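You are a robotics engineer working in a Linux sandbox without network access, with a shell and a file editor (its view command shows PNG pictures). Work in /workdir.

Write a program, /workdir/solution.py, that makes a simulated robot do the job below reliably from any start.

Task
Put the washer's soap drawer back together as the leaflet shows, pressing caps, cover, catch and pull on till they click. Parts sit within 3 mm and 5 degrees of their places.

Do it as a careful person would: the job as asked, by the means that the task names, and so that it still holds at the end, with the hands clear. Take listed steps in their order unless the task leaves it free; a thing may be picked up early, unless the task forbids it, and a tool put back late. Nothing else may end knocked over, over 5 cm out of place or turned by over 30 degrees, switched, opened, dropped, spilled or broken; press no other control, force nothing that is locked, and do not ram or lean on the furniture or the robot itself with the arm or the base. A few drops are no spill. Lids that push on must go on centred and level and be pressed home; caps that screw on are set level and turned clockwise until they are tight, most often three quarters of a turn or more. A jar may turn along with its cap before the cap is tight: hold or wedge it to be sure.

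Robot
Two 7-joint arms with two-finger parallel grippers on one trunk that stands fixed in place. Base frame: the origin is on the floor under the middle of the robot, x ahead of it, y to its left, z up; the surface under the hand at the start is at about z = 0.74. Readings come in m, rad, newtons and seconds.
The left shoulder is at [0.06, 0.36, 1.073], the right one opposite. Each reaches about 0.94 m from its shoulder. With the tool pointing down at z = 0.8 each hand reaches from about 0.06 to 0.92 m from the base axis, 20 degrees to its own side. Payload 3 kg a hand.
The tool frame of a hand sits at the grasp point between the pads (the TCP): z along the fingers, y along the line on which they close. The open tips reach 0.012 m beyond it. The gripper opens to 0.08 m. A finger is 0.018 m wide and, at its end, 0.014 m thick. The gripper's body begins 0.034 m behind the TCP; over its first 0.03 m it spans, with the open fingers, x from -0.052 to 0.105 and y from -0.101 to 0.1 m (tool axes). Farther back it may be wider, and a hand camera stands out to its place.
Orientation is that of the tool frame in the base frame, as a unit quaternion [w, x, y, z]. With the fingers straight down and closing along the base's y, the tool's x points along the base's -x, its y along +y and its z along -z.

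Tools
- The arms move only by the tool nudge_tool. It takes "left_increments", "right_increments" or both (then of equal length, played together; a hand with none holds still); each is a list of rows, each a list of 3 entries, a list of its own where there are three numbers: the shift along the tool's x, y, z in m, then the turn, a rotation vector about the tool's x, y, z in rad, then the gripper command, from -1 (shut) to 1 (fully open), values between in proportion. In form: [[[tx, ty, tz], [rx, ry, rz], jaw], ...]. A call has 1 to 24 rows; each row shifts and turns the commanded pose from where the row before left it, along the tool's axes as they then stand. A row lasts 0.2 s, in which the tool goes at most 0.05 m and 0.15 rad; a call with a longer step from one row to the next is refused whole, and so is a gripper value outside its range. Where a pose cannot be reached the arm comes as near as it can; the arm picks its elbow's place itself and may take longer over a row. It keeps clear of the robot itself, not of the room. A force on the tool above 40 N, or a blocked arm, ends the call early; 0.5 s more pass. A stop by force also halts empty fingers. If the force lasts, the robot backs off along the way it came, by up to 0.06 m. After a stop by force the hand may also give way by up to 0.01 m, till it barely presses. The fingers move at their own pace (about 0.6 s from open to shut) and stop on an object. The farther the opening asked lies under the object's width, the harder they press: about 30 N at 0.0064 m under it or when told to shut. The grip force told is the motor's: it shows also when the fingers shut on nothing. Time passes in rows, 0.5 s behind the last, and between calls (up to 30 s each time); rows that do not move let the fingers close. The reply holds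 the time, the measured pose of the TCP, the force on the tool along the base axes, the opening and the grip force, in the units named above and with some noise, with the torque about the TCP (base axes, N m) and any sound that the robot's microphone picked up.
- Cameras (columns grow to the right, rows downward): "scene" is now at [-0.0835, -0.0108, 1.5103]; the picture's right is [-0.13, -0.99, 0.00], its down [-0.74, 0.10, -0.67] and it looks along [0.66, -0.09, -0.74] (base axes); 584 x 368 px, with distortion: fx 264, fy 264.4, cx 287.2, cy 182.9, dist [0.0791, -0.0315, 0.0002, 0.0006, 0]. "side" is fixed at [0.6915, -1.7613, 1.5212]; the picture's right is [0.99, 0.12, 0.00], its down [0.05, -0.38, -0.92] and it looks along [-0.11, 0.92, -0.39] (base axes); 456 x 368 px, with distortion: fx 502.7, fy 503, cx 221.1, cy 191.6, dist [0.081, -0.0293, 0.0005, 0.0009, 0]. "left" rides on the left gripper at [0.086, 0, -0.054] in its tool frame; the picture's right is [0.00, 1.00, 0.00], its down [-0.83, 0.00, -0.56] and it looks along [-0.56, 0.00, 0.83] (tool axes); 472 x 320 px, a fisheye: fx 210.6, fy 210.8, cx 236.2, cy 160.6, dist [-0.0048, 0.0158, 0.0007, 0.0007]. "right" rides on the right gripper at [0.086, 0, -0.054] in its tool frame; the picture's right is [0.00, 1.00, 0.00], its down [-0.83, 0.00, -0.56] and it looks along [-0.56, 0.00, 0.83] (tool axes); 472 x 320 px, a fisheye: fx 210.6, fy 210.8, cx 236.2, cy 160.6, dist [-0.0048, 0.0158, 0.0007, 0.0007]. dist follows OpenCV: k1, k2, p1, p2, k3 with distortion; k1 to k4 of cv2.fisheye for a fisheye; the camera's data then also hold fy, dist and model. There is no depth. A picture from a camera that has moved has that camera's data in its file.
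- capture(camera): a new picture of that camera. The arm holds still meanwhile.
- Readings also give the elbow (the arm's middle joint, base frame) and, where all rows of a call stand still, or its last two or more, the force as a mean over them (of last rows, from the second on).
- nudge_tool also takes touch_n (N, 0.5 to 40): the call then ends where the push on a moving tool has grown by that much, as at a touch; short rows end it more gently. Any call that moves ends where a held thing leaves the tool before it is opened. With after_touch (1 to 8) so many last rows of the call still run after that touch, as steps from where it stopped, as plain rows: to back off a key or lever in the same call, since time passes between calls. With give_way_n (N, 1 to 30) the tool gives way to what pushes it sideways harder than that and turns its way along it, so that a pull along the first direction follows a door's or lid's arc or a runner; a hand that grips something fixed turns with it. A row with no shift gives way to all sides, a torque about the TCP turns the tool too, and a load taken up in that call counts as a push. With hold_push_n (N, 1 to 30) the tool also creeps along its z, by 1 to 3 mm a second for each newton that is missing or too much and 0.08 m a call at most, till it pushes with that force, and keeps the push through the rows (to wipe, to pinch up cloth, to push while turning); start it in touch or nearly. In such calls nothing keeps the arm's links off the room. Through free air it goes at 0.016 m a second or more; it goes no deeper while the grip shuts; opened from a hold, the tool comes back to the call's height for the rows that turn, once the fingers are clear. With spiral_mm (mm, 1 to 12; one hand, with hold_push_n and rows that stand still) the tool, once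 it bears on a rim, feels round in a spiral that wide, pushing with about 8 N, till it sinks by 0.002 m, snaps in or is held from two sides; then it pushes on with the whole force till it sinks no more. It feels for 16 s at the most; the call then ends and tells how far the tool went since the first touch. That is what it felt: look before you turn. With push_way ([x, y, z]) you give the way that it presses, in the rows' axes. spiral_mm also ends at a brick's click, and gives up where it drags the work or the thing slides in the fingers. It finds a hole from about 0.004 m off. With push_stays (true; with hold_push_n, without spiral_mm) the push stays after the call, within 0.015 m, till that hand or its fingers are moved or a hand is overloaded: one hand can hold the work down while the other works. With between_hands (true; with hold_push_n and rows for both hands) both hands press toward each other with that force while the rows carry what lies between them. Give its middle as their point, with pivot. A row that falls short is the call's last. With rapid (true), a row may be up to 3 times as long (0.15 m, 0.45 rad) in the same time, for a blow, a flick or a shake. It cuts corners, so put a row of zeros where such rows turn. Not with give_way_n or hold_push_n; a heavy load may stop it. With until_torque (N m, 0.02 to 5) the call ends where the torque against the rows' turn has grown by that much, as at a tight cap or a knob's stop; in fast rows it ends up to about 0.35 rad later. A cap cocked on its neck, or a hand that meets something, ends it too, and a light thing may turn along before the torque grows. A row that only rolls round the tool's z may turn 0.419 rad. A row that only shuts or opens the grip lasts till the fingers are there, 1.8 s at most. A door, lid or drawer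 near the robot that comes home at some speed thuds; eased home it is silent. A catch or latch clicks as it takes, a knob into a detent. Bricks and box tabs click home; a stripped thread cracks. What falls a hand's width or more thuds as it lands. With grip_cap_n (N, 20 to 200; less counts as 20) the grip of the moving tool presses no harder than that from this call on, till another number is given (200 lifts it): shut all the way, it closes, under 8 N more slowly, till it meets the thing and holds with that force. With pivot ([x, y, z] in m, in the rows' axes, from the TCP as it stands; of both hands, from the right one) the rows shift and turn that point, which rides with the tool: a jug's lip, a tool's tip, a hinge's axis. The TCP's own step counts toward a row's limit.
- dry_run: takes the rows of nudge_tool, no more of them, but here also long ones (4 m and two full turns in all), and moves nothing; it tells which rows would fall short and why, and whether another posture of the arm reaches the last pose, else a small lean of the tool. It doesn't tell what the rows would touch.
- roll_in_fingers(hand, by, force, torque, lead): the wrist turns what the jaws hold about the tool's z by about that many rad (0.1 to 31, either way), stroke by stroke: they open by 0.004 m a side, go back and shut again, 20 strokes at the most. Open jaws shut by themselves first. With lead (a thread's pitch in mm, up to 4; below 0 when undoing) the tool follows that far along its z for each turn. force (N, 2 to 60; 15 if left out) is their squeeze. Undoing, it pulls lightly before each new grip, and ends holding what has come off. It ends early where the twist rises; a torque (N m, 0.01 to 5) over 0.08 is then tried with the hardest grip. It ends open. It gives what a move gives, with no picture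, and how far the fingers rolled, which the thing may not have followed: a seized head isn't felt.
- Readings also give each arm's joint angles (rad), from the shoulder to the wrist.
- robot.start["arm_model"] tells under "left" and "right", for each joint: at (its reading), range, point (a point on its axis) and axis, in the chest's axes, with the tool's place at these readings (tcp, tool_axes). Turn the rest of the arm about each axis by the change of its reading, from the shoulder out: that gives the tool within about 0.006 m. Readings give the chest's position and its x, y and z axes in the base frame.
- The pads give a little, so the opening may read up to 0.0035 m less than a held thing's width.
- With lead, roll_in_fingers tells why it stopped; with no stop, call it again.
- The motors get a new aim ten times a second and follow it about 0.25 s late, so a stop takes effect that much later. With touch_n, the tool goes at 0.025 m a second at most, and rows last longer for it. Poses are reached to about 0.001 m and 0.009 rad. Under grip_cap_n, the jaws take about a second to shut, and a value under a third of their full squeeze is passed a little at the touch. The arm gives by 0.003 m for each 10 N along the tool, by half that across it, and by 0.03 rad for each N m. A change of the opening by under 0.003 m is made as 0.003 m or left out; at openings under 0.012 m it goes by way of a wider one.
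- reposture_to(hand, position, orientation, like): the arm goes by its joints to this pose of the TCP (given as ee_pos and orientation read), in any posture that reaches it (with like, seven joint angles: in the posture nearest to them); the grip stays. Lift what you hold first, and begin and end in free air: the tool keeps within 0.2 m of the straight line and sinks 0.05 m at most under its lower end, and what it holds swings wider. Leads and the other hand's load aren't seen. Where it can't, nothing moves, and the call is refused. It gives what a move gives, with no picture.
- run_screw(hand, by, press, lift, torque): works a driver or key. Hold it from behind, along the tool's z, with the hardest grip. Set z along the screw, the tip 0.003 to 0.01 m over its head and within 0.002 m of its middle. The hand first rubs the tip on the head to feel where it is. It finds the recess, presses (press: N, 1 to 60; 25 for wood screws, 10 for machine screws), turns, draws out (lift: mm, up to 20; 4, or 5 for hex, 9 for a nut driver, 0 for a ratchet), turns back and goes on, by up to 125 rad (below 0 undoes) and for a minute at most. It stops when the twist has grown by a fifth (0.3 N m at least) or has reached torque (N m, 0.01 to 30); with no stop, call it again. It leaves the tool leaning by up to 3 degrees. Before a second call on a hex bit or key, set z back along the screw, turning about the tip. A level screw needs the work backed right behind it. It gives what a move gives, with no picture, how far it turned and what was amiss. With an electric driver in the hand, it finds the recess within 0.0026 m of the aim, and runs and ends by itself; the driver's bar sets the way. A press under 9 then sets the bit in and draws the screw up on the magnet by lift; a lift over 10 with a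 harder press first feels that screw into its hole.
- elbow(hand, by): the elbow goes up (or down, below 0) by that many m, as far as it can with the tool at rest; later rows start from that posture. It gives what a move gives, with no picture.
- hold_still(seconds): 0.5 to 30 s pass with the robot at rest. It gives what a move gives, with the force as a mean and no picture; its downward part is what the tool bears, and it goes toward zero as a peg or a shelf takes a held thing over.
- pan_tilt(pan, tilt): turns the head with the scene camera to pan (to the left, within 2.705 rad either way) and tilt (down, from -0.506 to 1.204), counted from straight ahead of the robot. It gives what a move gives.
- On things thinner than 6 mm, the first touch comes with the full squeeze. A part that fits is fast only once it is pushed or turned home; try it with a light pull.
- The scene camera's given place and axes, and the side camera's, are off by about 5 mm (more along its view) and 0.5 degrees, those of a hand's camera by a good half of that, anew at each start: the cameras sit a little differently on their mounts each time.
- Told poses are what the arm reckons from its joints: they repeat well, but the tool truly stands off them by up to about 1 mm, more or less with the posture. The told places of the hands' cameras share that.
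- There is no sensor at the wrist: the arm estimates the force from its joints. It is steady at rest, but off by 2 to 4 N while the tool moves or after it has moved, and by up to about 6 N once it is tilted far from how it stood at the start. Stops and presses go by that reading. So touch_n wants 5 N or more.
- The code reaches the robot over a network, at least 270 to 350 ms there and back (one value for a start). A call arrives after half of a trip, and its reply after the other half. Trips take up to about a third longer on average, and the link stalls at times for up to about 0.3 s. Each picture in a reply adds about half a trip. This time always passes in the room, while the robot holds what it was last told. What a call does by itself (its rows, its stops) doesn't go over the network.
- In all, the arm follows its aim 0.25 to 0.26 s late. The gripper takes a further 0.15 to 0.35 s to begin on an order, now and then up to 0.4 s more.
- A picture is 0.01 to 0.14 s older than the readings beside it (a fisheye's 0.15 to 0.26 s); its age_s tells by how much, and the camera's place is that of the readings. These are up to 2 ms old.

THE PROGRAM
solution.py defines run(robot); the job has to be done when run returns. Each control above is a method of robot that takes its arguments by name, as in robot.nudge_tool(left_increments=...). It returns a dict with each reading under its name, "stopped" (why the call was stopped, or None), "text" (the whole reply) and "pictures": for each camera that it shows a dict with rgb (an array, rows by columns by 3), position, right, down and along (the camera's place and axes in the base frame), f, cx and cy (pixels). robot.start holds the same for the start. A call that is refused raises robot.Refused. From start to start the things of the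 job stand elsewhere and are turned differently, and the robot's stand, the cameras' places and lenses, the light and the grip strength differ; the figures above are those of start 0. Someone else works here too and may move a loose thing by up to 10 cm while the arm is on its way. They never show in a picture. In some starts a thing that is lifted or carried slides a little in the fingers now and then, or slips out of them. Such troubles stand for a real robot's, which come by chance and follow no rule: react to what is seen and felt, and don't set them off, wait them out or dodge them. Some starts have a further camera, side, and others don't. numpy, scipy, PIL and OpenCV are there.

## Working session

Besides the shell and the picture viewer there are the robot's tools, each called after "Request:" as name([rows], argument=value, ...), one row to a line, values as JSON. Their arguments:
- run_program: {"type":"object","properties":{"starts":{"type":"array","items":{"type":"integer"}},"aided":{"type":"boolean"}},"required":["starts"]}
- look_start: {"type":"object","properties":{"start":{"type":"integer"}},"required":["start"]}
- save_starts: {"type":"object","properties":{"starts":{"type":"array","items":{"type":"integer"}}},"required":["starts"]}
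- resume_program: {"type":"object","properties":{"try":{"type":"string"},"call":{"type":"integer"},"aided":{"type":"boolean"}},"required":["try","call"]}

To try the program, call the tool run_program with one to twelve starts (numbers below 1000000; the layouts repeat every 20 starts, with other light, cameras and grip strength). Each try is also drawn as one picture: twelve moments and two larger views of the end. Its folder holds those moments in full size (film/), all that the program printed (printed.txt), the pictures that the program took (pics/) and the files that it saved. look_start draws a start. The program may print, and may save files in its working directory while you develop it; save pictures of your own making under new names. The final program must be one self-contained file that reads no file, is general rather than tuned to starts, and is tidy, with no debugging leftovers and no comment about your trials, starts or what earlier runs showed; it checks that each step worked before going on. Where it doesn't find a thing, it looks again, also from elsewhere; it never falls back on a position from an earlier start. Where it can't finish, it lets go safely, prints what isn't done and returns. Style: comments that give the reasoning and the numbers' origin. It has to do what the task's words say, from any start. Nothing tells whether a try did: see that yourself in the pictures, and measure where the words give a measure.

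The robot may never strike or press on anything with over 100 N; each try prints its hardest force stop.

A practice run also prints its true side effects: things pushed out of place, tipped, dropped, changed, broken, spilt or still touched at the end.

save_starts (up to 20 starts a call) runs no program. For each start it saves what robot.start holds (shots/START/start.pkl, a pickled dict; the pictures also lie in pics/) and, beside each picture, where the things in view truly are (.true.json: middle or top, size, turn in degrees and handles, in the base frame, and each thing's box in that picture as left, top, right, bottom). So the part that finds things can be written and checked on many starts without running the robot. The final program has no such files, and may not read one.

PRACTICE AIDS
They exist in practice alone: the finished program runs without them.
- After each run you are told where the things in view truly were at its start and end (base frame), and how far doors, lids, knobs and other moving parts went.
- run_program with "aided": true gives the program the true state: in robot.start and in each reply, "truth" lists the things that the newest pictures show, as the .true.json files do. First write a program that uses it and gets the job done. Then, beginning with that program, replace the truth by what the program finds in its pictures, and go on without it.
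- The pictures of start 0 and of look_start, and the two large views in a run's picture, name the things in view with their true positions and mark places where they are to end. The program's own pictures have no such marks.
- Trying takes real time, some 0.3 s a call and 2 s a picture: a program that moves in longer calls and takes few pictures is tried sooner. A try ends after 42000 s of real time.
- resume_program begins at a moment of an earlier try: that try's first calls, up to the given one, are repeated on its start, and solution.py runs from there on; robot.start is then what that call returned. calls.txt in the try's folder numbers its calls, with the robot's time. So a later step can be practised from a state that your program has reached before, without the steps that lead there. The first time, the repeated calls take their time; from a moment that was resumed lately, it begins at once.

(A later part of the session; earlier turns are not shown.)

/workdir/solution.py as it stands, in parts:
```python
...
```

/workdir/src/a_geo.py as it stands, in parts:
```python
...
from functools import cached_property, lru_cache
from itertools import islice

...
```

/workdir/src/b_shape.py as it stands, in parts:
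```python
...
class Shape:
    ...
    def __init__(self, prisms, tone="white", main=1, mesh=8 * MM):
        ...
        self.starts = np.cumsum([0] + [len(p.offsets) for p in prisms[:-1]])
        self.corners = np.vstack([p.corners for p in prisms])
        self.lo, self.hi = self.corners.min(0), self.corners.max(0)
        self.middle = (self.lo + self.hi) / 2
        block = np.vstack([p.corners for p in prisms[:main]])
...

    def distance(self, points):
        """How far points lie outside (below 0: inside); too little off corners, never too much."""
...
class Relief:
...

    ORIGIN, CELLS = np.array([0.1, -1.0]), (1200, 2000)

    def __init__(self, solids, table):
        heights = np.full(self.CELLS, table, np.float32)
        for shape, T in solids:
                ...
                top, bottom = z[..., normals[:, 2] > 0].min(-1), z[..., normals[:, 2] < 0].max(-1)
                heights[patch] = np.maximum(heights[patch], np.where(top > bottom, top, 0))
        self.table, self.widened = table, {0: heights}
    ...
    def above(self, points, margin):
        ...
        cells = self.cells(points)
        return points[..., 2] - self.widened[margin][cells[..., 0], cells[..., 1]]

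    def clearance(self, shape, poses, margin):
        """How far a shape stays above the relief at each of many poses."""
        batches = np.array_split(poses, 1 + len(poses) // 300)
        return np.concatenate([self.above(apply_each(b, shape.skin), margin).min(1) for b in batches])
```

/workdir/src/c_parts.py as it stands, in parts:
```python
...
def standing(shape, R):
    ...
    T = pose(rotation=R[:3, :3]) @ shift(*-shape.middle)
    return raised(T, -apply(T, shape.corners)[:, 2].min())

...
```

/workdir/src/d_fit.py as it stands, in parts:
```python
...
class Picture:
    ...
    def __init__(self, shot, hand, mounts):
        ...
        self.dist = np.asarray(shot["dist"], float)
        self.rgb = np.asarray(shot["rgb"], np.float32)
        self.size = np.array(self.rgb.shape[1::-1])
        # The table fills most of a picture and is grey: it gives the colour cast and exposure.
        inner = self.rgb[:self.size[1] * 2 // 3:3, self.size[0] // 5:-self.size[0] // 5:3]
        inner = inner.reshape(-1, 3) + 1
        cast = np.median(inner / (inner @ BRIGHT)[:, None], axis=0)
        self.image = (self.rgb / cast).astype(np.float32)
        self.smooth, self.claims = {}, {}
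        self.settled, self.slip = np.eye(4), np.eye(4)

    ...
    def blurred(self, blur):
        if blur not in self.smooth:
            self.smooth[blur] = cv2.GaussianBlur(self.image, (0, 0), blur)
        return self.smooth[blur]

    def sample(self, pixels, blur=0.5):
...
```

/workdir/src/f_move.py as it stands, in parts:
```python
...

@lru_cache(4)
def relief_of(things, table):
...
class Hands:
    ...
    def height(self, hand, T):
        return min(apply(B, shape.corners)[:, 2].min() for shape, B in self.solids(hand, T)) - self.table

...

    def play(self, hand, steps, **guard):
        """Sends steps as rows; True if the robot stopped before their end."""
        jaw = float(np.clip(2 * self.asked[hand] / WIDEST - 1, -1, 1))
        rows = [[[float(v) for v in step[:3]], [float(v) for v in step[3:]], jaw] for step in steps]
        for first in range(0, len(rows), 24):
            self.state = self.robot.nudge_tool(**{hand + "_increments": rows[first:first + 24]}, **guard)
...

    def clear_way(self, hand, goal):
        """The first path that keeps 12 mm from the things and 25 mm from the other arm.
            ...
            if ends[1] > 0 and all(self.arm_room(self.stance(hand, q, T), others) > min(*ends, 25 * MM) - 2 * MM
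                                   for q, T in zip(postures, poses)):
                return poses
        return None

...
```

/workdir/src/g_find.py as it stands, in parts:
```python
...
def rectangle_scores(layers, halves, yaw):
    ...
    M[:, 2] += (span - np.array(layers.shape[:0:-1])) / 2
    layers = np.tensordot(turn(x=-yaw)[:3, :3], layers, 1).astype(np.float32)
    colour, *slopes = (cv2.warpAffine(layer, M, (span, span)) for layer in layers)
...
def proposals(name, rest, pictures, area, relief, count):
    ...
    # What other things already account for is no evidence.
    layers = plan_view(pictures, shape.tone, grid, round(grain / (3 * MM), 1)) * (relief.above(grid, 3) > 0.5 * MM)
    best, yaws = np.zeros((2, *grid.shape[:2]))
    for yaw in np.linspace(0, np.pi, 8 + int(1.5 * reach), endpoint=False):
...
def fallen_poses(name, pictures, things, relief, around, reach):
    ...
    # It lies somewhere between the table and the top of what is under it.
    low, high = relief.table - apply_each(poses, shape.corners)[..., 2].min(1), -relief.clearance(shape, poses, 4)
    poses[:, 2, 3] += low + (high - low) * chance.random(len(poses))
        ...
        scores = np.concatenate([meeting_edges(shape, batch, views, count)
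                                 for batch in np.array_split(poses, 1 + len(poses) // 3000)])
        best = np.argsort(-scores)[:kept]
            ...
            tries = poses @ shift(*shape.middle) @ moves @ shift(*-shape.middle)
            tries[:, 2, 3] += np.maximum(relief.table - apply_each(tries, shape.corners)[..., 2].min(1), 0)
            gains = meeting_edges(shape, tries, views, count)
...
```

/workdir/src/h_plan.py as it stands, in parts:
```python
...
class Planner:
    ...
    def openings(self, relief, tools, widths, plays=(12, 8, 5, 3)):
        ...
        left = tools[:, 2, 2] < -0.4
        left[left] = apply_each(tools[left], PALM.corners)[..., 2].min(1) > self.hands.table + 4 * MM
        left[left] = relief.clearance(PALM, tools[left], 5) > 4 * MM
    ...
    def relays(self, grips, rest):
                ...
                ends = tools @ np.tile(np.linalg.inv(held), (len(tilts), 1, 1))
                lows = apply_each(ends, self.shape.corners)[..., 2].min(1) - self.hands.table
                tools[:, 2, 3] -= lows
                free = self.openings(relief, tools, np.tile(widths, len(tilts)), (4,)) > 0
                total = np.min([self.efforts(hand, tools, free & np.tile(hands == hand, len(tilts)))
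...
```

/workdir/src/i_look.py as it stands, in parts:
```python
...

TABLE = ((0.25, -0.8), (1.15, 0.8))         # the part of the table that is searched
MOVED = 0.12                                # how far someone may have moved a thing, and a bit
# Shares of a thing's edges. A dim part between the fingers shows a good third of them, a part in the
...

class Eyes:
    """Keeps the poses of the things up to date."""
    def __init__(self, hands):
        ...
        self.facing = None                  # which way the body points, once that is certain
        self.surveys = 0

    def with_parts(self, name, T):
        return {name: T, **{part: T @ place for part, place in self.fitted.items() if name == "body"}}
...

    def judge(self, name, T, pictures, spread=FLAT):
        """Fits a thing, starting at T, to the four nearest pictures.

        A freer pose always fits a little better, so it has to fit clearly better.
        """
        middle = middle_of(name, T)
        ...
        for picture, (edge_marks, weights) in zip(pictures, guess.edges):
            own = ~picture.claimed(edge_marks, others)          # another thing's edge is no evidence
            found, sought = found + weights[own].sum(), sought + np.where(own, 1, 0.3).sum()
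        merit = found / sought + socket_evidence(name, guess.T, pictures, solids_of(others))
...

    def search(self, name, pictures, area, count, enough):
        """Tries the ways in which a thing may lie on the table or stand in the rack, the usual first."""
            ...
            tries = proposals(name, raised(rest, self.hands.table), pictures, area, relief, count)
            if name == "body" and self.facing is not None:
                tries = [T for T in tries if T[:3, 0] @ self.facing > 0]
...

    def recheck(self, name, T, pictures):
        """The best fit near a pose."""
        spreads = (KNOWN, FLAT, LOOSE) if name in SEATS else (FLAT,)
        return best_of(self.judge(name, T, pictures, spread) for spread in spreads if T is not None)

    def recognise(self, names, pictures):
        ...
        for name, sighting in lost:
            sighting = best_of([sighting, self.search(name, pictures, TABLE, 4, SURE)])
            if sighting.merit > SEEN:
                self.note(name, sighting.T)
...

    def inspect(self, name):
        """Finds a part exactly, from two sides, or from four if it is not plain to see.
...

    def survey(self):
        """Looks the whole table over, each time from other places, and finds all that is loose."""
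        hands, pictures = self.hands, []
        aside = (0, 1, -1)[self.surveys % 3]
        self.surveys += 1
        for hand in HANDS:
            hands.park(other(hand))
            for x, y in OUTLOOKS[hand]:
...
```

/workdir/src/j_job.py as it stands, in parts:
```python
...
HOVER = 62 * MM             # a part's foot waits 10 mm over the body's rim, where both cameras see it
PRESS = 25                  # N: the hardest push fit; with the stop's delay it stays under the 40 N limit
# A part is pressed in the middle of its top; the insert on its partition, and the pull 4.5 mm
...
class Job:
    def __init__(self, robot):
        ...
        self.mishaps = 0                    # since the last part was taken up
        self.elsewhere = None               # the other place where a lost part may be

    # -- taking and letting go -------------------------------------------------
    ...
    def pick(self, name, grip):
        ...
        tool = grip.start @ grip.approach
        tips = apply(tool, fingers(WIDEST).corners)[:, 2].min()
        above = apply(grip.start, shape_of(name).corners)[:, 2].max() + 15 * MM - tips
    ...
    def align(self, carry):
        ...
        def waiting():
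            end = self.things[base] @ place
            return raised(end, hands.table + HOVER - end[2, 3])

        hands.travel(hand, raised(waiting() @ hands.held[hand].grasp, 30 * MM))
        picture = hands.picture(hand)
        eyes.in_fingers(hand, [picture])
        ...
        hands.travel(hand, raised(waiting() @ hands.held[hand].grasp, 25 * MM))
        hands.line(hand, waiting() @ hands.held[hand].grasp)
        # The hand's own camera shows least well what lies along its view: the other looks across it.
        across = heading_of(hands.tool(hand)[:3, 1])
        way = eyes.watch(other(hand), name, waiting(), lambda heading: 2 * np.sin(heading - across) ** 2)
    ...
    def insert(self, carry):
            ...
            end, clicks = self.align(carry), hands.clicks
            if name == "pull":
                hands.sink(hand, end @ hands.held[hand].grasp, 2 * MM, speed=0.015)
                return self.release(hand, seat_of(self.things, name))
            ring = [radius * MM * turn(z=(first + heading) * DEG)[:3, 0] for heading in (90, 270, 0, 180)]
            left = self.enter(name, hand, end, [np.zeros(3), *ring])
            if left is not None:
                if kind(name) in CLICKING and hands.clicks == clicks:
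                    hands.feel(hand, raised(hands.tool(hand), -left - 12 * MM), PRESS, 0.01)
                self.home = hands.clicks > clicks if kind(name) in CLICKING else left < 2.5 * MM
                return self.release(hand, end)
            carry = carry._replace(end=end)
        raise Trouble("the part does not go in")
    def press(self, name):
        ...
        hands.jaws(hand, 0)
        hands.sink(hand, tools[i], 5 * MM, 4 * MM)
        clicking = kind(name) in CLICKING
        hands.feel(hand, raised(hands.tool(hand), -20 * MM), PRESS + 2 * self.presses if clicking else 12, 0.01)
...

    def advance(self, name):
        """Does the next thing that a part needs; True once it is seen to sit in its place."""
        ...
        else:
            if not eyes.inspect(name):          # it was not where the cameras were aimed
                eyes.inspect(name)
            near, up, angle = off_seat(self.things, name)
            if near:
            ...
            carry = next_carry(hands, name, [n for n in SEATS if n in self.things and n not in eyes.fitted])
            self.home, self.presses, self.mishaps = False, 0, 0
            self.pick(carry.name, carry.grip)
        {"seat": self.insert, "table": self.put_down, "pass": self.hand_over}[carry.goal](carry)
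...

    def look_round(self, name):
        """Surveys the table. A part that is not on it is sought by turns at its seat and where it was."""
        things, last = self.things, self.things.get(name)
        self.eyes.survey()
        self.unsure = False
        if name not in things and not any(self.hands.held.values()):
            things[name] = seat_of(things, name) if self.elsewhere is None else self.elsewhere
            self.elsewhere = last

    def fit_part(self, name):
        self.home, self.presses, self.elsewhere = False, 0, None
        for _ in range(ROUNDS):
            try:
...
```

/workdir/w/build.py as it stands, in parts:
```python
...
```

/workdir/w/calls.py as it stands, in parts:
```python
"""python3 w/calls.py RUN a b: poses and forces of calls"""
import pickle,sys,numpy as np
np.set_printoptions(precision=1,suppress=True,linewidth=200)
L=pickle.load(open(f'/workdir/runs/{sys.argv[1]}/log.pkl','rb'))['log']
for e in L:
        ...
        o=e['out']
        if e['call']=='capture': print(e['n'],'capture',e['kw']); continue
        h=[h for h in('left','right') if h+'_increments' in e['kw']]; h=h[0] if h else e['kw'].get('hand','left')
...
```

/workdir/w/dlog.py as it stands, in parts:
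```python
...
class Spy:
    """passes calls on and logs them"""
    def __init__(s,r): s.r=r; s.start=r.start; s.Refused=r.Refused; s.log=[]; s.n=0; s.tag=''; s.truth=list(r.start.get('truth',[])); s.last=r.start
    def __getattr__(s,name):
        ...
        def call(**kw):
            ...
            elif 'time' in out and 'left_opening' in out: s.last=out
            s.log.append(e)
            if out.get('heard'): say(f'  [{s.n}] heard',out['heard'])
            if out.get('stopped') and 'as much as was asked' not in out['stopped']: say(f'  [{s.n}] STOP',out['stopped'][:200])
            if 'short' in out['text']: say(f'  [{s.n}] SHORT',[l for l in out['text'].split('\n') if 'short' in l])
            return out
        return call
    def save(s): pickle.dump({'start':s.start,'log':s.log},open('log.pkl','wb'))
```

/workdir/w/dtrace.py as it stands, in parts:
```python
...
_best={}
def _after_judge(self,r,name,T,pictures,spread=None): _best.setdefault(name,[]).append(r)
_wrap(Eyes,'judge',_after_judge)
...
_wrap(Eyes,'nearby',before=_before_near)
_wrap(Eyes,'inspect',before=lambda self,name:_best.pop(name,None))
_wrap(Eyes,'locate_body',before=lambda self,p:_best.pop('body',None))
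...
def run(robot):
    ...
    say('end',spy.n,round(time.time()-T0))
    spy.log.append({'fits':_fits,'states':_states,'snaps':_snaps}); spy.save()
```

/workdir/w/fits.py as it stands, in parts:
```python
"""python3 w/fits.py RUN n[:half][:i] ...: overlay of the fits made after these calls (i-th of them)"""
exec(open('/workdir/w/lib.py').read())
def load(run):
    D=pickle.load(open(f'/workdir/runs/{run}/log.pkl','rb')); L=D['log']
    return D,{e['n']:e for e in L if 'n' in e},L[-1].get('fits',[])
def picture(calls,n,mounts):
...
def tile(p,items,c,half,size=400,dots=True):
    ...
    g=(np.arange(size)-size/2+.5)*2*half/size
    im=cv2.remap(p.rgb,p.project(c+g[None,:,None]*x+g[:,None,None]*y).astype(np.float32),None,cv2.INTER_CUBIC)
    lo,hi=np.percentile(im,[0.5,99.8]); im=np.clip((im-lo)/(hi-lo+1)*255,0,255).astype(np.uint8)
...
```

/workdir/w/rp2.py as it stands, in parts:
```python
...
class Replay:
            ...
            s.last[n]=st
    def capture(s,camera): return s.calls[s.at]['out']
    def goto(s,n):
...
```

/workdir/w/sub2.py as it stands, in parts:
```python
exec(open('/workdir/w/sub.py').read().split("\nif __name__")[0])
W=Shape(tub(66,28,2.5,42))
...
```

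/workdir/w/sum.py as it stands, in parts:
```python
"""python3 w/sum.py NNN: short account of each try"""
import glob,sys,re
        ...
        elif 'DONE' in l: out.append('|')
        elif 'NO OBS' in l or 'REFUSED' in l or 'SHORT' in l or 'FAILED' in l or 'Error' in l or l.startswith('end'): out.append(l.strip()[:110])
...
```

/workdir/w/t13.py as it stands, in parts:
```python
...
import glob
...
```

```bash
cd /workdir; cp -r src w/src_014; cat > /tmp/e.py <<'E'
exec(open('/workdir/w/sub.py').read())
# ---- memory
sub('b_shape','''        self.corners = np.vstack([p.corners for p in prisms])
''','''        corners = np.vstack([p.corners for p in prisms])
        self.corners = corners[ConvexHull(corners).vertices]
''')
sub('b_shape','''    def distance(self, points):''','''    def lowest(self, poses):
        """The height of its lowest corner at a pose, or at each of many."""
        return (poses[..., 2, :3] @ self.corners.T).min(-1) + poses[..., 2, 3]

    def distance(self, points):''')
sub('b_shape','''    ORIGIN, CELLS = np.array([0.1, -1.0]), (1200, 2000)
''','''    ORIGIN, CELLS, STEP = np.array([0.1, -0.9]), (1200, 1800), 0.05 * MM
''')
sub('b_shape','heights = np.full(self.CELLS, table, np.float32)','heights = np.zeros(self.CELLS, np.int16)')
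sub('b_shape','np.maximum(heights[patch], np.where(top > bottom, top, 0))','np.maximum(heights[patch], np.where(top > bottom, top - table, 0) / self.STEP)')
sub('b_shape','return points[..., 2] - self.widened[margin][cells[..., 0], cells[..., 1]]','return points[..., 2] - self.table - self.STEP * self.widened[margin][cells[..., 0], cells[..., 1]]')
sub('b_shape','len(poses) // 300)','len(poses) // 100)')
sub('c_parts','return raised(T, -apply(T, shape.corners)[:, 2].min())','return raised(T, -shape.lowest(T))')
sub('d_fit','''        self.rgb = np.asarray(shot["rgb"], np.float32)
        self.size = np.array(self.rgb.shape[1::-1])
''','''        rgb = np.asarray(shot["rgb"], np.float32)
        self.size = np.array(rgb.shape[1::-1])
''')
sub('d_fit','inner = self.rgb[:','inner = rgb[:')
sub('d_fit','''        self.image = (self.rgb / cast).astype(np.float32)
        self.smooth, self.claims = {}, {}
''','''        self.image = (rgb / cast).astype(np.float32)
        self.smooth, self.claims = (None, None), {}
''')
sub('d_fit','''        if blur not in self.smooth:
            self.smooth[blur] = cv2.GaussianBlur(self.image, (0, 0), blur)
        return self.smooth[blur]
''','''        if blur != self.smooth[0]:
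            self.smooth = blur, cv2.GaussianBlur(self.image, (0, 0), blur)
        return self.smooth[1]
''')
sub('f_move','@lru_cache(4)','@lru_cache(3)')
sub('f_move','min(apply(B, shape.corners)[:, 2].min() for shape, B in self.solids(hand, T))','min(shape.lowest(B) for shape, B in self.solids(hand, T))')
sub('g_find','''    layers = plan_view(pictures, shape.tone, grid, round(grain / (3 * MM), 1)) * (relief.above(grid, 3) > 0.5 * MM)
''','''    layers = np.hstack([plan_view(pictures, shape.tone, strip, grain / (3 * MM)) * (relief.above(strip, 3) > 0.5 * MM)
                        for strip in np.array_split(grid, 1 + grid.size // 200000)]).astype(np.float32)
''')
sub('g_find','layers = np.tensordot(turn(x=-yaw)[:3, :3], layers, 1).astype(np.float32)','layers = np.tensordot(turn(x=-yaw)[:3, :3].astype(np.float32), layers, 1)')
sub('g_find','relief.table - apply_each(poses, shape.corners)[..., 2].min(1), -relief','relief.table - shape.lowest(poses), -relief')
sub('g_find','relief.table - apply_each(tries, shape.corners)[..., 2].min(1), 0)','relief.table - shape.lowest(tries), 0)')
sub('g_find','len(poses) // 3000)','len(poses) // 1500)')
sub('h_plan','apply_each(tools[left], PALM.corners)[..., 2].min(1) >','PALM.lowest(tools[left]) >')
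sub('h_plan','''                lows = apply_each(ends, self.shape.corners)[..., 2].min(1) - self.hands.table
                tools[:, 2, 3] -= lows
''','''                tools[:, 2, 3] += self.hands.table - self.shape.lowest(ends)
''')
sub('j_job','tips = apply(tool, fingers(WIDEST).corners)[:, 2].min()','tips = fingers(WIDEST).lowest(tool)')

# ---- paths vetted by the robot
sub('f_move','''    def play(self, hand, steps, **guard):
        """Sends steps as rows; True if the robot stopped before their end."""
        jaw = float(np.clip(2 * self.asked[hand] / WIDEST - 1, -1, 1))
        rows = [[[float(v) for v in step[:3]], [float(v) for v in step[3:]], jaw] for step in steps]
''','''    def rows(self, hand, steps):
        jaw = float(np.clip(2 * self.asked[hand] / WIDEST - 1, -1, 1))
        return [[[float(v) for v in step[:3]], [float(v) for v in step[3:]], jaw] for step in steps]

    def play(self, hand, steps, **guard):
        """Sends steps as rows; True if the robot stopped before their end."""
        rows = self.rows(hand, steps)
''')
sub('f_move','''                                   for q, T in zip(postures, poses)):
                return poses
''','''                                   for q, T in zip(postures, poses)) and self.allowed(hand, poses):
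                return poses
''')
sub('f_move','''    def clear_way(self, hand, goal):''','''    def allowed(self, hand, poses):
        """The robot keeps its arms apart by margins of its own, so it is asked about each path."""
        some = [poses[i] for i in np.linspace(0, len(poses) - 1, 21).astype(int)]
        rows = self.rows(hand, [step_between(A, B) for A, B in zip(some, some[1:])])
        return "would meet" not in self.robot.dry_run(**{hand + "_increments": rows})["text"]

    def clear_way(self, hand, goal):''')

# ---- seated parts, phantoms, calibration
sub('i_look','''    def judge(self, name, T, pictures, spread=FLAT):
        """Fits a thing, starting at T, to the four nearest pictures.

        A freer pose always fits a little better, so it has to fit clearly better.
''','''    def judge(self, name, T, pictures, spread=FLAT, wary=True):
        """Fits a thing, starting at T, to the four nearest pictures.

        A freer pose always fits a little better, so it has to fit clearly better. To the wary, an
        edge that another thing accounts for is no evidence.
''')
sub('i_look','''            own = ~picture.claimed(edge_marks, others)          # another thing's edge is no evidence
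''','''            own = ~picture.claimed(edge_marks, others if wary else {})
''')
sub('i_look','''    def search(self, name, pictures, area, count, enough):''','''    def search(self, name, pictures, area, count, enough, shunned=()):''')
sub('i_look','''            if name == "body" and self.facing is not None:''','''            tries = [T for T in tries if not among(name, T, shunned)]
            if name == "body" and self.facing is not None:''')
sub('i_look','''class Eyes:''','''def among(name, T, poses):
    return any(np.linalg.norm(middle_of(name, T) - middle_of(name, B)) < 0.03 for B in poses)


class Eyes:''')
sub('i_look','''    def recheck(self, name, T, pictures):''','''    def recheck(self, name, T, pictures, wary=True):''')
sub('i_look','self.judge(name, T, pictures, spread) for spread in spreads','self.judge(name, T, pictures, spread, wary) for spread in spreads')
sub('i_look','''            sighting = best_of([sighting, self.search(name, pictures, TABLE, 4, SURE)])
''','''            area = TABLE if name in SEATS else (TABLE[0], (LEAFLET_AT, TABLE[1][1]))
            sighting = best_of([sighting, self.search(name, pictures, area, 4, SURE, self.missed.get(name, ()))])
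''')
sub('i_look','''TABLE = ((0.25, -0.8), (1.15, 0.8))         # the part of the table that is searched
''','''TABLE = ((0.25, -0.8), (0.98, 0.8))         # the part of the table that the hands can reach
LEAFLET_AT = 1.15                           # how far ahead the leaflet may stand
''')
sub('i_look','''        self.surveys = 0

''','''        self.missed = {}                    # for a part, the poses at which a close look did not find it
        self.surveys = 0

    @property
    def aside(self):
        """0, 1 and -1 by turns: after each survey the things are looked at from other places."""
        return (-1, 0, 1)[self.surveys % 3]

''')
between('i_look','    def inspect(self, name):','    def survey(self):','''    def inspect(self, name, placed):
        """Finds a part exactly, from two sides, or from four if it is not plain to see.

        One view is along its z, to tell a cap's ends apart. A part that was placed in its seat
        shares many edges with its neighbours there. False if it was not where the cameras aimed.
        """
        T, far = self.things[name], 0.15 + 0.3 * shape_of(name).size
        along = heading_of(T[:3, 2] if abs(T[2, 2]) < 0.7 else T[:3, 0]) + 15 * DEG * self.aside
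        pictures = [self.look(name, lambda heading: 4 * np.sin(heading - along - quarter) ** 2, (50, 65), far)
                    for quarter in (0, np.pi / 2)]
        seated = off_seat(self.things, name).near
        if gap(shape_of(name), T, SHAPES["body"], self.things["body"], 0.05) < 0.05:
            place = inv(self.things["body"]) @ T
            self.locate_body(pictures)          # it is light and may have slid, taking the part along
            self.things[name] = self.things["body"] @ place if seated else T
        best = self.recheck(name, self.things[name], pictures, wary=False) if placed and seated else NOTHING
        if best.merit < SURE:
            best = self.nearby(name, pictures, SURE if seated else np.inf)
        if best.merit < (SURE if seated else PLAIN):
            for first in [heading_of(picture.camera[:3, 2]) for picture in pictures]:
                pictures.append(self.look(name, lambda heading: np.cos(heading - first), (70, 85, 55), far))
            best = best_of([self.nearby(name, pictures, np.inf), self.fallen(name, pictures)])
        self.accept(name, best)
        return among(name, T, [best.T])

    def calibrate(self):
        """Finds how the cameras sit on the hands: from three sides, the body must be in one place.

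        The rim's two edges are easily confused, so the fit is begun from several places. Only its
        stubs and its rail tell the body's ends apart.
        """
        hands = self.hands
        for hand in HANDS:
            out = heading_of(self.things["body"][:3, 3] - hands.arms[hand].shoulder) + 20 * DEG * self.aside
            pictures = [self.look("body", lambda heading: np.abs(wrap(heading - out - side * DEG)), slopes, 0.2, [hand])
                        for side, slopes in ((-80, (60, 45)), (0, (85, 70, 55)), (80, (60, 45)))]
            self.locate_body(pictures)
            fits = []
            for half, way in product((0, np.pi), np.r_[np.zeros((1, 3)), np.eye(3), -np.eye(3)]):
                hands.mounts[hand] = shift(*way * MOUNT[:3])
                body = Guess("body", self.things["body"] @ turn(z=half), (15, 15, 2, 0.1, 0.1, 10))
                self.fit([body], pictures, reaches=(7, 5, 4, 3, 3, 2, 2), mount=hand)
                unlikely = 0.003 * np.sum((step_between(np.eye(4), hands.mounts[hand]) / MOUNT) ** 2)
                fits.append((body.support - unlikely, np.min(body.found / (body.sought + 1)) - unlikely,
                             body.T, hands.mounts[hand]))
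            _, worst, T, mount = max(fits, key=lambda fit: fit[0])
            hands.mounts[hand] = mount if worst > SURE else np.eye(4)
            if worst <= SURE:
                raise Trouble("the views of the body do not agree")
            self.note("body", T)
        hands.table, self.facing = T[2, 3], T[:3, 0]

''')
sub('i_look','''        hands, pictures = self.hands, []
        aside = (0, 1, -1)[self.surveys % 3]
        self.surveys += 1
''','''        self.surveys += 1
        hands, pictures, aside = self.hands, [], self.aside
''')
sub('a_geo','from itertools import islice','from itertools import islice, product')

sub('j_job','''        self.elsewhere = None               # the other place where a lost part may be
''','''        self.placed = False                 # whether it was last let go at its seat
''')
sub('j_job','''PRESS = 25 ''','''STAND_OFF = 6 * MM          # there the pull hangs beside the panel's face, and keeps this far from it
PRESS = 25 ''')
sub('j_job','''            end = self.things[base] @ place
            return raised''','''            end = self.things[base] @ shift(x=STAND_OFF * (name == "pull")) @ place
            return raised''')
sub('j_job','''        hands.line(hand, waiting() @ hands.held[hand].grasp)
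        # The hand's''','''        approach()
        # The hand's''')
sub('j_job','''                break
            hands.line(hand, waiting() @ hands.held[hand].grasp)
''','''                break
            approach()
''')
sub('j_job','''        hands.travel(hand, raised(waiting() @ hands.held[hand].grasp, 30 * MM))
''','''        def approach():
            if hands.feel(hand, waiting() @ hands.held[hand].grasp, touch=8):
                raise Trouble("something is in the way")

        hands.travel(hand, raised(waiting() @ hands.held[hand].grasp, 30 * MM))
''')
between('j_job','''            if name == "pull":
                hands.sink''','            ring = [','''            if name == "pull":
                tool = end @ hands.held[hand].grasp
                hands.feel(hand, raised(tool, hands.tool(hand)[2, 3] - tool[2, 3]), speed=0.015)
                hands.sink(hand, tool, 1 * MM, speed=0.015)
                self.placed = True
                return self.release(hand, seat_of(self.things, name))
''')
sub('j_job','''else left < 2.5 * MM
                return self.release(hand, end)''','''else left < 2.5 * MM
                self.placed = True
                return self.release(hand, end)''')
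sub('j_job','''        hands.sink(hand, tools[i], 5 * MM, 4 * MM)
        clicking''','''        if hands.sink(hand, tools[i], 5 * MM, 6 * MM) < -5 * MM and hands.clicks == clicks:
            self.placed = False
            raise Trouble("there is nothing to press")
        clicking''')
sub('j_job','''            if not eyes.inspect(name):          # it was not where the cameras were aimed
                eyes.inspect(name)
''','''            self.find(name)
''')
sub('j_job','''            self.home, self.presses, self.mishaps = False, 0, 0
''','''            self.placed, self.home, self.presses, self.mishaps = False, False, 0, 0
''')
sub('j_job','''    def advance(self, name):''','''    def find(self, name):
        """Looks closely at a part. Where it is not, no survey is to find it again."""
        eyes = self.eyes
        try:
            if not eyes.inspect(name, self.placed):
                eyes.inspect(name, self.placed)
            eyes.missed.pop(name, None)
        except Trouble:
            T, missed = self.things.pop(name), eyes.missed.setdefault(name, [])
            missed += [T] * (not among(name, T, missed))
            raise

    def advance(self, name):''')
between('j_job','    def look_round(self, name):','        for _ in range(ROUNDS)','''    def look_round(self, name):
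        """Surveys the table. A part that is not on it is sought by turns at its seat and where it was."""
        self.eyes.survey()
        self.unsure = False
        if name not in self.things and not any(self.hands.held.values()):
            seat = seat_of(self.things, name)
            leads = [seat, *(T for T in self.eyes.missed.get(name, ()) if not among(name, T, [seat]))]
            self.things[name], self.losses = leads[self.losses % len(leads)], self.losses + 1

    def fit_part(self, name):
        self.placed, self.home, self.presses, self.losses = False, False, 0, 0
''')
sub('j_job','''        self.placed = False                 # whether''','''        self.losses = 0                     # surveys that have not found it
        self.placed = False                 # whether''')

# ---- dev tools: the log is written as it grows
sub('w/dlog.py',"s.log=[]; s.n=0;","s.file=open('log.pkl','wb'); pickle.dump(r.start,s.file); s.n=0;")
sub('w/dlog.py',"            s.log.append(e)\n","            pickle.dump(e,s.file)\n")
sub('w/dlog.py',"    def save(s): pickle.dump({'start':s.start,'log':s.log},open('log.pkl','wb'))\n","")
sub('w/dlog.py',"            if 'short' in out['text']:","            if name=='dry_run':\n                if 'short' in out['text']: say(f'  [{s.n}] dry',out['text'][:150])\n            elif 'short' in out['text']:")
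sub('w/dtrace.py',"    spy.log.append({'fits':_fits,'states':_states,'snaps':_snaps}); spy.save()","    import resource; say('memory',resource.getrusage(0).ru_maxrss//1024)\n    pickle.dump({'fits':_fits,'states':_states,'snaps':_snaps},spy.file); spy.file.close()")
sub('w/dtrace.py',"def _after_judge(self,r,name,T,pictures,spread=None):","def _after_judge(self,r,name,T,pictures,spread=None,wary=True):")
sub('w/dtrace.py',"_wrap(Eyes,'inspect',before=lambda self,name:_best.pop(name,None))","_wrap(Eyes,'inspect',before=lambda self,name,placed:_best.pop(name,None))\n_wrap(Eyes,'recheck',before=lambda self,name,T,pictures,wary=True:setattr(self,'_pics',pictures))")
sub('w/fits.py',"    D=pickle.load(open(f'/workdir/runs/{run}/log.pkl','rb')); L=D['log']\n","""    f=open(f'/workdir/runs/{run}/log.pkl','rb'); D=pickle.load(f)
    if 'log' not in D:
        D={'start':D,'log':[]}
        try:
            while True: D['log'].append(pickle.load(f))
        except (EOFError,pickle.UnpicklingError): pass
    L=D['log']
""")
sub('w/fits.py',"cv2.remap(p.rgb,","cv2.remap(p.image,")
sub('w/calls.py',"L=pickle.load(open(f'/workdir/runs/{sys.argv[1]}/log.pkl','rb'))['log']","exec(open('/workdir/w/fits.py').read().split('if __name__')[0]); L=load(sys.argv[1])[0]['log']; np.set_printoptions(precision=1)")
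sub('w/calls.py',"        if e['call']=='capture':","        if e['call']=='dry_run': continue\n        if e['call']=='capture':")
E
python3 /tmp/e.py && cat w/lib.py | head -20 && python3 w/t11.py
```

```text
import glob,sys,pickle,json
for _f in sorted(glob.glob('/workdir/src/[a-z]_*.py')):
    exec(compile(open(_f).read(),_f,'exec'))
from PIL import Image, ImageDraw
np.set_printoptions(precision=2,suppress=True,linewidth=200)
NAMES={'white dispenser body':'body','long grey divider':'divider','short green divider':'green','orange liquid gate':'gate','light blue softener insert':'insert','white front panel':'panel','purple siphon cap':'cap','light blue softener cover':'cover','red release catch':'catch','silver drawer pull':'pull','wooden drying rack':'rack','leaflet':'leaflet'}
def true_pose(t):
    n=NAMES[t['name']]; R=turn(z=t['yaw']*DEG)
    if n=='cap' and t['tilt']>45: R=R@turn(y=-np.pi/2)
    return shift(*t['centre'])@R@shift(*-SHAPES[n].middle)@shift(z=-0.008*(n=='rack'))
def sheet(ims,labels,out,cols):
    h=max(i.shape[0] for i in ims);w=max(i.shape[1] for i in ims); rows=(len(ims)+cols-1)//cols
    W=Image.new('RGB',(w*cols,h*rows))
    for k,(i,l) in enumerate(zip(ims,labels)):
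        I=Image.fromarray(i); ImageDraw.Draw(I).text((3,3),l,fill=(255,255,0)); W.paste(I,((k%cols)*w,(k//cols)*h))
    W.save(out)
def zoom(pic,centre,half,size,marks=()):
    """crop round a pixel; marks: list of (pixels,colour)"""
    s=size/(2*half); M=np.array([[s,0,size/2-centre[0]*s],[0,s,size/2-centre[1]*s]])
    im=cv2.warpAffine(np.clip(pic.rgb,0,255).astype(np.uint8),M,(size,size),flags=cv2.INTER_CUBIC)
import 89.30078125
loaded 164.9296875
pics: now 15 peak 20 rss 184 0.0s
leaflet: now 43 peak 68 rss 229 2.8s
body: now 51 peak 72 rss 245 2.7s
rack: now 60 peak 80 rss 253 1.4s
panel: now 60 peak 144 rss 267 5.5s
insert: now 60 peak 79 rss 267 1.7s
cover: now 60 peak 79 rss 249 1.3s
green: now 60 peak 132 rss 254 2.5s
gate: now 60 peak 132 rss 246 2.5s
catch: now 60 peak 130 rss 247 2.1s
cap1: now 60 peak 130 rss 247 2.7s
cap2: now 60 peak 130 rss 247 2.7s
divider: now 60 peak 155 rss 273 6.7s
pull: now 60 peak 138 rss 247 3.9s
fallen panel: now 60 peak 147 rss 273 5.2s
fallen cap: now 60 peak 145 rss 273 3.5s
plan divider: now 65 peak 81 rss 273 2.5s
plan cap1: now 78 peak 100 rss 274 3.9s
askew: now 75 peak 98 rss 274 4.9s
views: now 79 peak 86 rss 274 0.3sTraceback (most recent call last):
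  File "/workdir/w/t11.py", line 18, in <module>
    step('way',lambda:h.clear_way('left',h.home('left')))
    ~~~~^^^^^^^^^^^^^^^^^^^^^^^^^^^^^^^^^^^^^^^^^^^^^^^^^
  File "/workdir/w/t11.py", line 9, in step
    tracemalloc.reset_peak(); t=time.time(); r=f(); c,p=tracemalloc.get_traced_memory(); print(f'{label}: now {c/1e6:.0f} peak {p/1e6:.0f} rss {rss():.0f} {time.time()-t:.1f}s'); return r
                                               ~^^
  File "/workdir/w/t11.py", line 18, in <lambda>
    step('way',lambda:h.clear_way('left',h.home('left')))
                      ~~~~~~~~~~~^^^^^^^^^^^^^^^^^^^^^^^
  File "/workdir/src/f_move.py", line 218, in clear_way
    for q, T in zip(postures, poses)) and self.allowed(hand, poses):
                                          ~~~~~~~~~~~~^^^^^^^^^^^^^
  File "/workdir/src/f_move.py", line 204, in allowed
    return "would meet" not in self.robot.dry_run(**{hand + "_increments": rows})["text"]
                               ^^^^^^^^^^^^^^^^^^
AttributeError: 'Replay' object has no attribute 'dry_run'
```

```bash
cd /workdir; sed -i "s/    def capture(s,camera): return s.calls\[s.at\]\['out'\]/&\n    def dry_run(s,**k): return {'text':''}/" w/rp2.py; cat > w/t14.py <<'E'
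"""merits at the seat, wary and not; the pull also where it is absent"""
exec(open('/workdir/w/rp2.py').read())
for d in sorted(glob.glob('runs/014*/log.pkl')):
    R=Replay(d.split('/')[1]); h=R.h; E=R.E; out=[]
    for f in R.fits:
        name,T=f['items'][0]
        if name in('cover','pull','panel','catch','cap1') and len(f['pics'])==2 and len(f['items'])==1 and R.snaps[f['pics'][0][0]]['held']=={'left':None,'right':None}:
            P=R.use(f); h.held=dict.fromkeys(HANDS); P=R.use(f)
            if SEATS[name].base not in h.things or not off_seat(h.things,name).near: continue
            s=seat_of(h.things,name)
            out.append(f'{name} {E.recheck(name,s,P,False).merit:.2f}/{E.recheck(name,s,P).merit:.2f}')
            if name=='panel':
                h.things['panel']=T; out.append('nopull %.2f'%E.recheck('pull',seat_of(h.things,'pull'),P,False).merit)
        if name=='cover' and len(f['pics'])==4:
            P=R.use(f)[:2]; s=seat_of(h.things,name); out.append(f'{name} {E.recheck(name,s,P,False).merit:.2f}/{E.recheck(name,s,P).merit:.2f}')
    print(d.split('/')[1],*out,flush=True)
E
python3 w/t14.py; sed -i "s/reaches=(10,8,8,5,5,3,3,2,2)/reaches=(7,5,4,3,3,2,2)/; s/runs\/01\[34\]\*/runs\/014_start1[23][13]/" w/t13.py; python3 w/t13.py
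```

```text
014_start121 cap1 0.72/0.70 cover 0.90/0.39 catch 0.92/0.90 panel 0.96/0.89 nopull 0.37 pull 0.85/0.55
014_start122 cap1 0.73/0.70 cover 0.88/0.42 catch 0.92/0.90 panel 0.95/0.92 nopull 0.68 pull 0.87/0.66 pull 0.88/0.67
014_start123 cap1 0.72/0.73 cover 0.92/0.46 catch 0.93/0.89 panel 0.96/0.88 nopull 0.34 pull 0.89/0.70 pull 0.78/0.58
014_start124 cap1 0.74/0.73 cover 0.89/0.47
014_start125 cap1 0.68/0.69 cover 0.88/0.42 cover 0.92/0.47 catch 0.92/0.83 panel 0.94/0.88 nopull 0.46 pull 0.87/0.61
014_start128 cap1 0.74/0.73 cover 0.83/0.61 cover 0.81/0.49 catch 0.95/0.91 panel 0.90/0.84 nopull 0.45 pull 0.82/0.59 pull 0.69/0.59
014_start129 cap1 0.71/0.69 cover 0.87/0.57 catch 0.91/0.87 panel 0.93/0.88 nopull 0.32
014_start130 cap1 0.74/0.70 cover 0.94/0.47 catch 0.95/0.89 panel 0.92/0.88 nopull 0.48 pull 0.64/0.51
014_start131 cap1 0.73/0.73 cover 0.86/0.44 catch 0.93/0.90 panel 0.92/0.86 nopull 0.30 pull 0.47/0.19 pull 0.43/0.15
014_start136 cap1 0.70/0.69 cover 0.93/0.49 catch 0.95/0.91 panel 0.94/0.87 nopull 0.49 pull 0.92/0.72 pull 0.82/0.61
start121 25 l [0.85 0.85 0.85 0.85 0.85 0.85 0.85] [-0.28  1.32  1.1  -0.31 -0.02 -0.2 ] [0.81 0.87 0.87] [-0.22 -1.48  1.21] 
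start121 32 r [0.82 0.82 0.82 0.82 0.82 0.82 0.82] [ 1.12  1.5  -4.38 -0.22  0.14  0.09] [0.86 0.83 0.78] [ 0.83  0.26 -0.95] 
start123 25 l [0.78 0.78 0.78 0.78 0.65 0.78 0.78] [ 3.85  0.83  0.76 -0.01 -0.18 -0.04] [0.71 0.85 0.77] [-0.17 -0.57 -0.31] 
start123 32 r [0.87 0.87 0.87 0.87 0.87 0.69 0.87] [ 0.83  1.31  2.91 -0.11 -0.1  -0.12] [0.88 0.88 0.86] [-0.82  1.3  -0.05] 
start131 25 l [0.84 0.71 0.84 0.84 0.84 0.72 0.71] [ 0.1  -1.69  2.05 -0.23 -0.34 -0.11] [0.85 0.83 0.85] [ 1.12 -0.48  1.3 ] 
start131 49 l [0.78 0.78 0.84 0.84 0.84 0.78 0.78] [ 0.08 -1.83  2.24 -0.2  -0.34 -0.16] [0.84 0.83 0.84] [ 0.68 -0.58  1.  ] ('FIRST', array([ 3.38,  3.25,  1.68,  1.28, -1.1 ,  2.27]))
start131 56 r [0.64 0.63 0.74 0.74 0.68 0.58 0.6 ] [ 0.03  3.49  5.21  0.15 -0.08  0.21] [0.73 0.76 0.74] [1.42 1.85 1.67] ('FIRST', array([ 1.66,  2.58, -2.22, -0.28, -0.23, -0.11]))
```

```bash
cd /workdir; cat > /tmp/e.py <<'E'
exec(open('/workdir/w/sub.py').read())
sub('i_look','''        if best.merit < SURE:
            best = self.nearby(name, pictures, SURE if seated else np.inf)
''','''        if best.merit < PLAIN:
            best = best_of([best, self.nearby(name, pictures, SURE if seated else np.inf)])
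''')
sub('w/sum.py',"elif 'NO OBS' in l or","elif ' dry ' in l: out.append('dry:'+('meet' if 'meet' in l else l.split('(')[1].split(':')[1][:22]))\n        elif 'NO OBS' in l or l.startswith('memory') or")
E
python3 /tmp/e.py; python3 w/build.py dlog dtrace; (while sleep 20; do free -m | awk 'NR==2{print $3}'; done > /tmp/mem.txt &) 
```

```text
2271 lines
```

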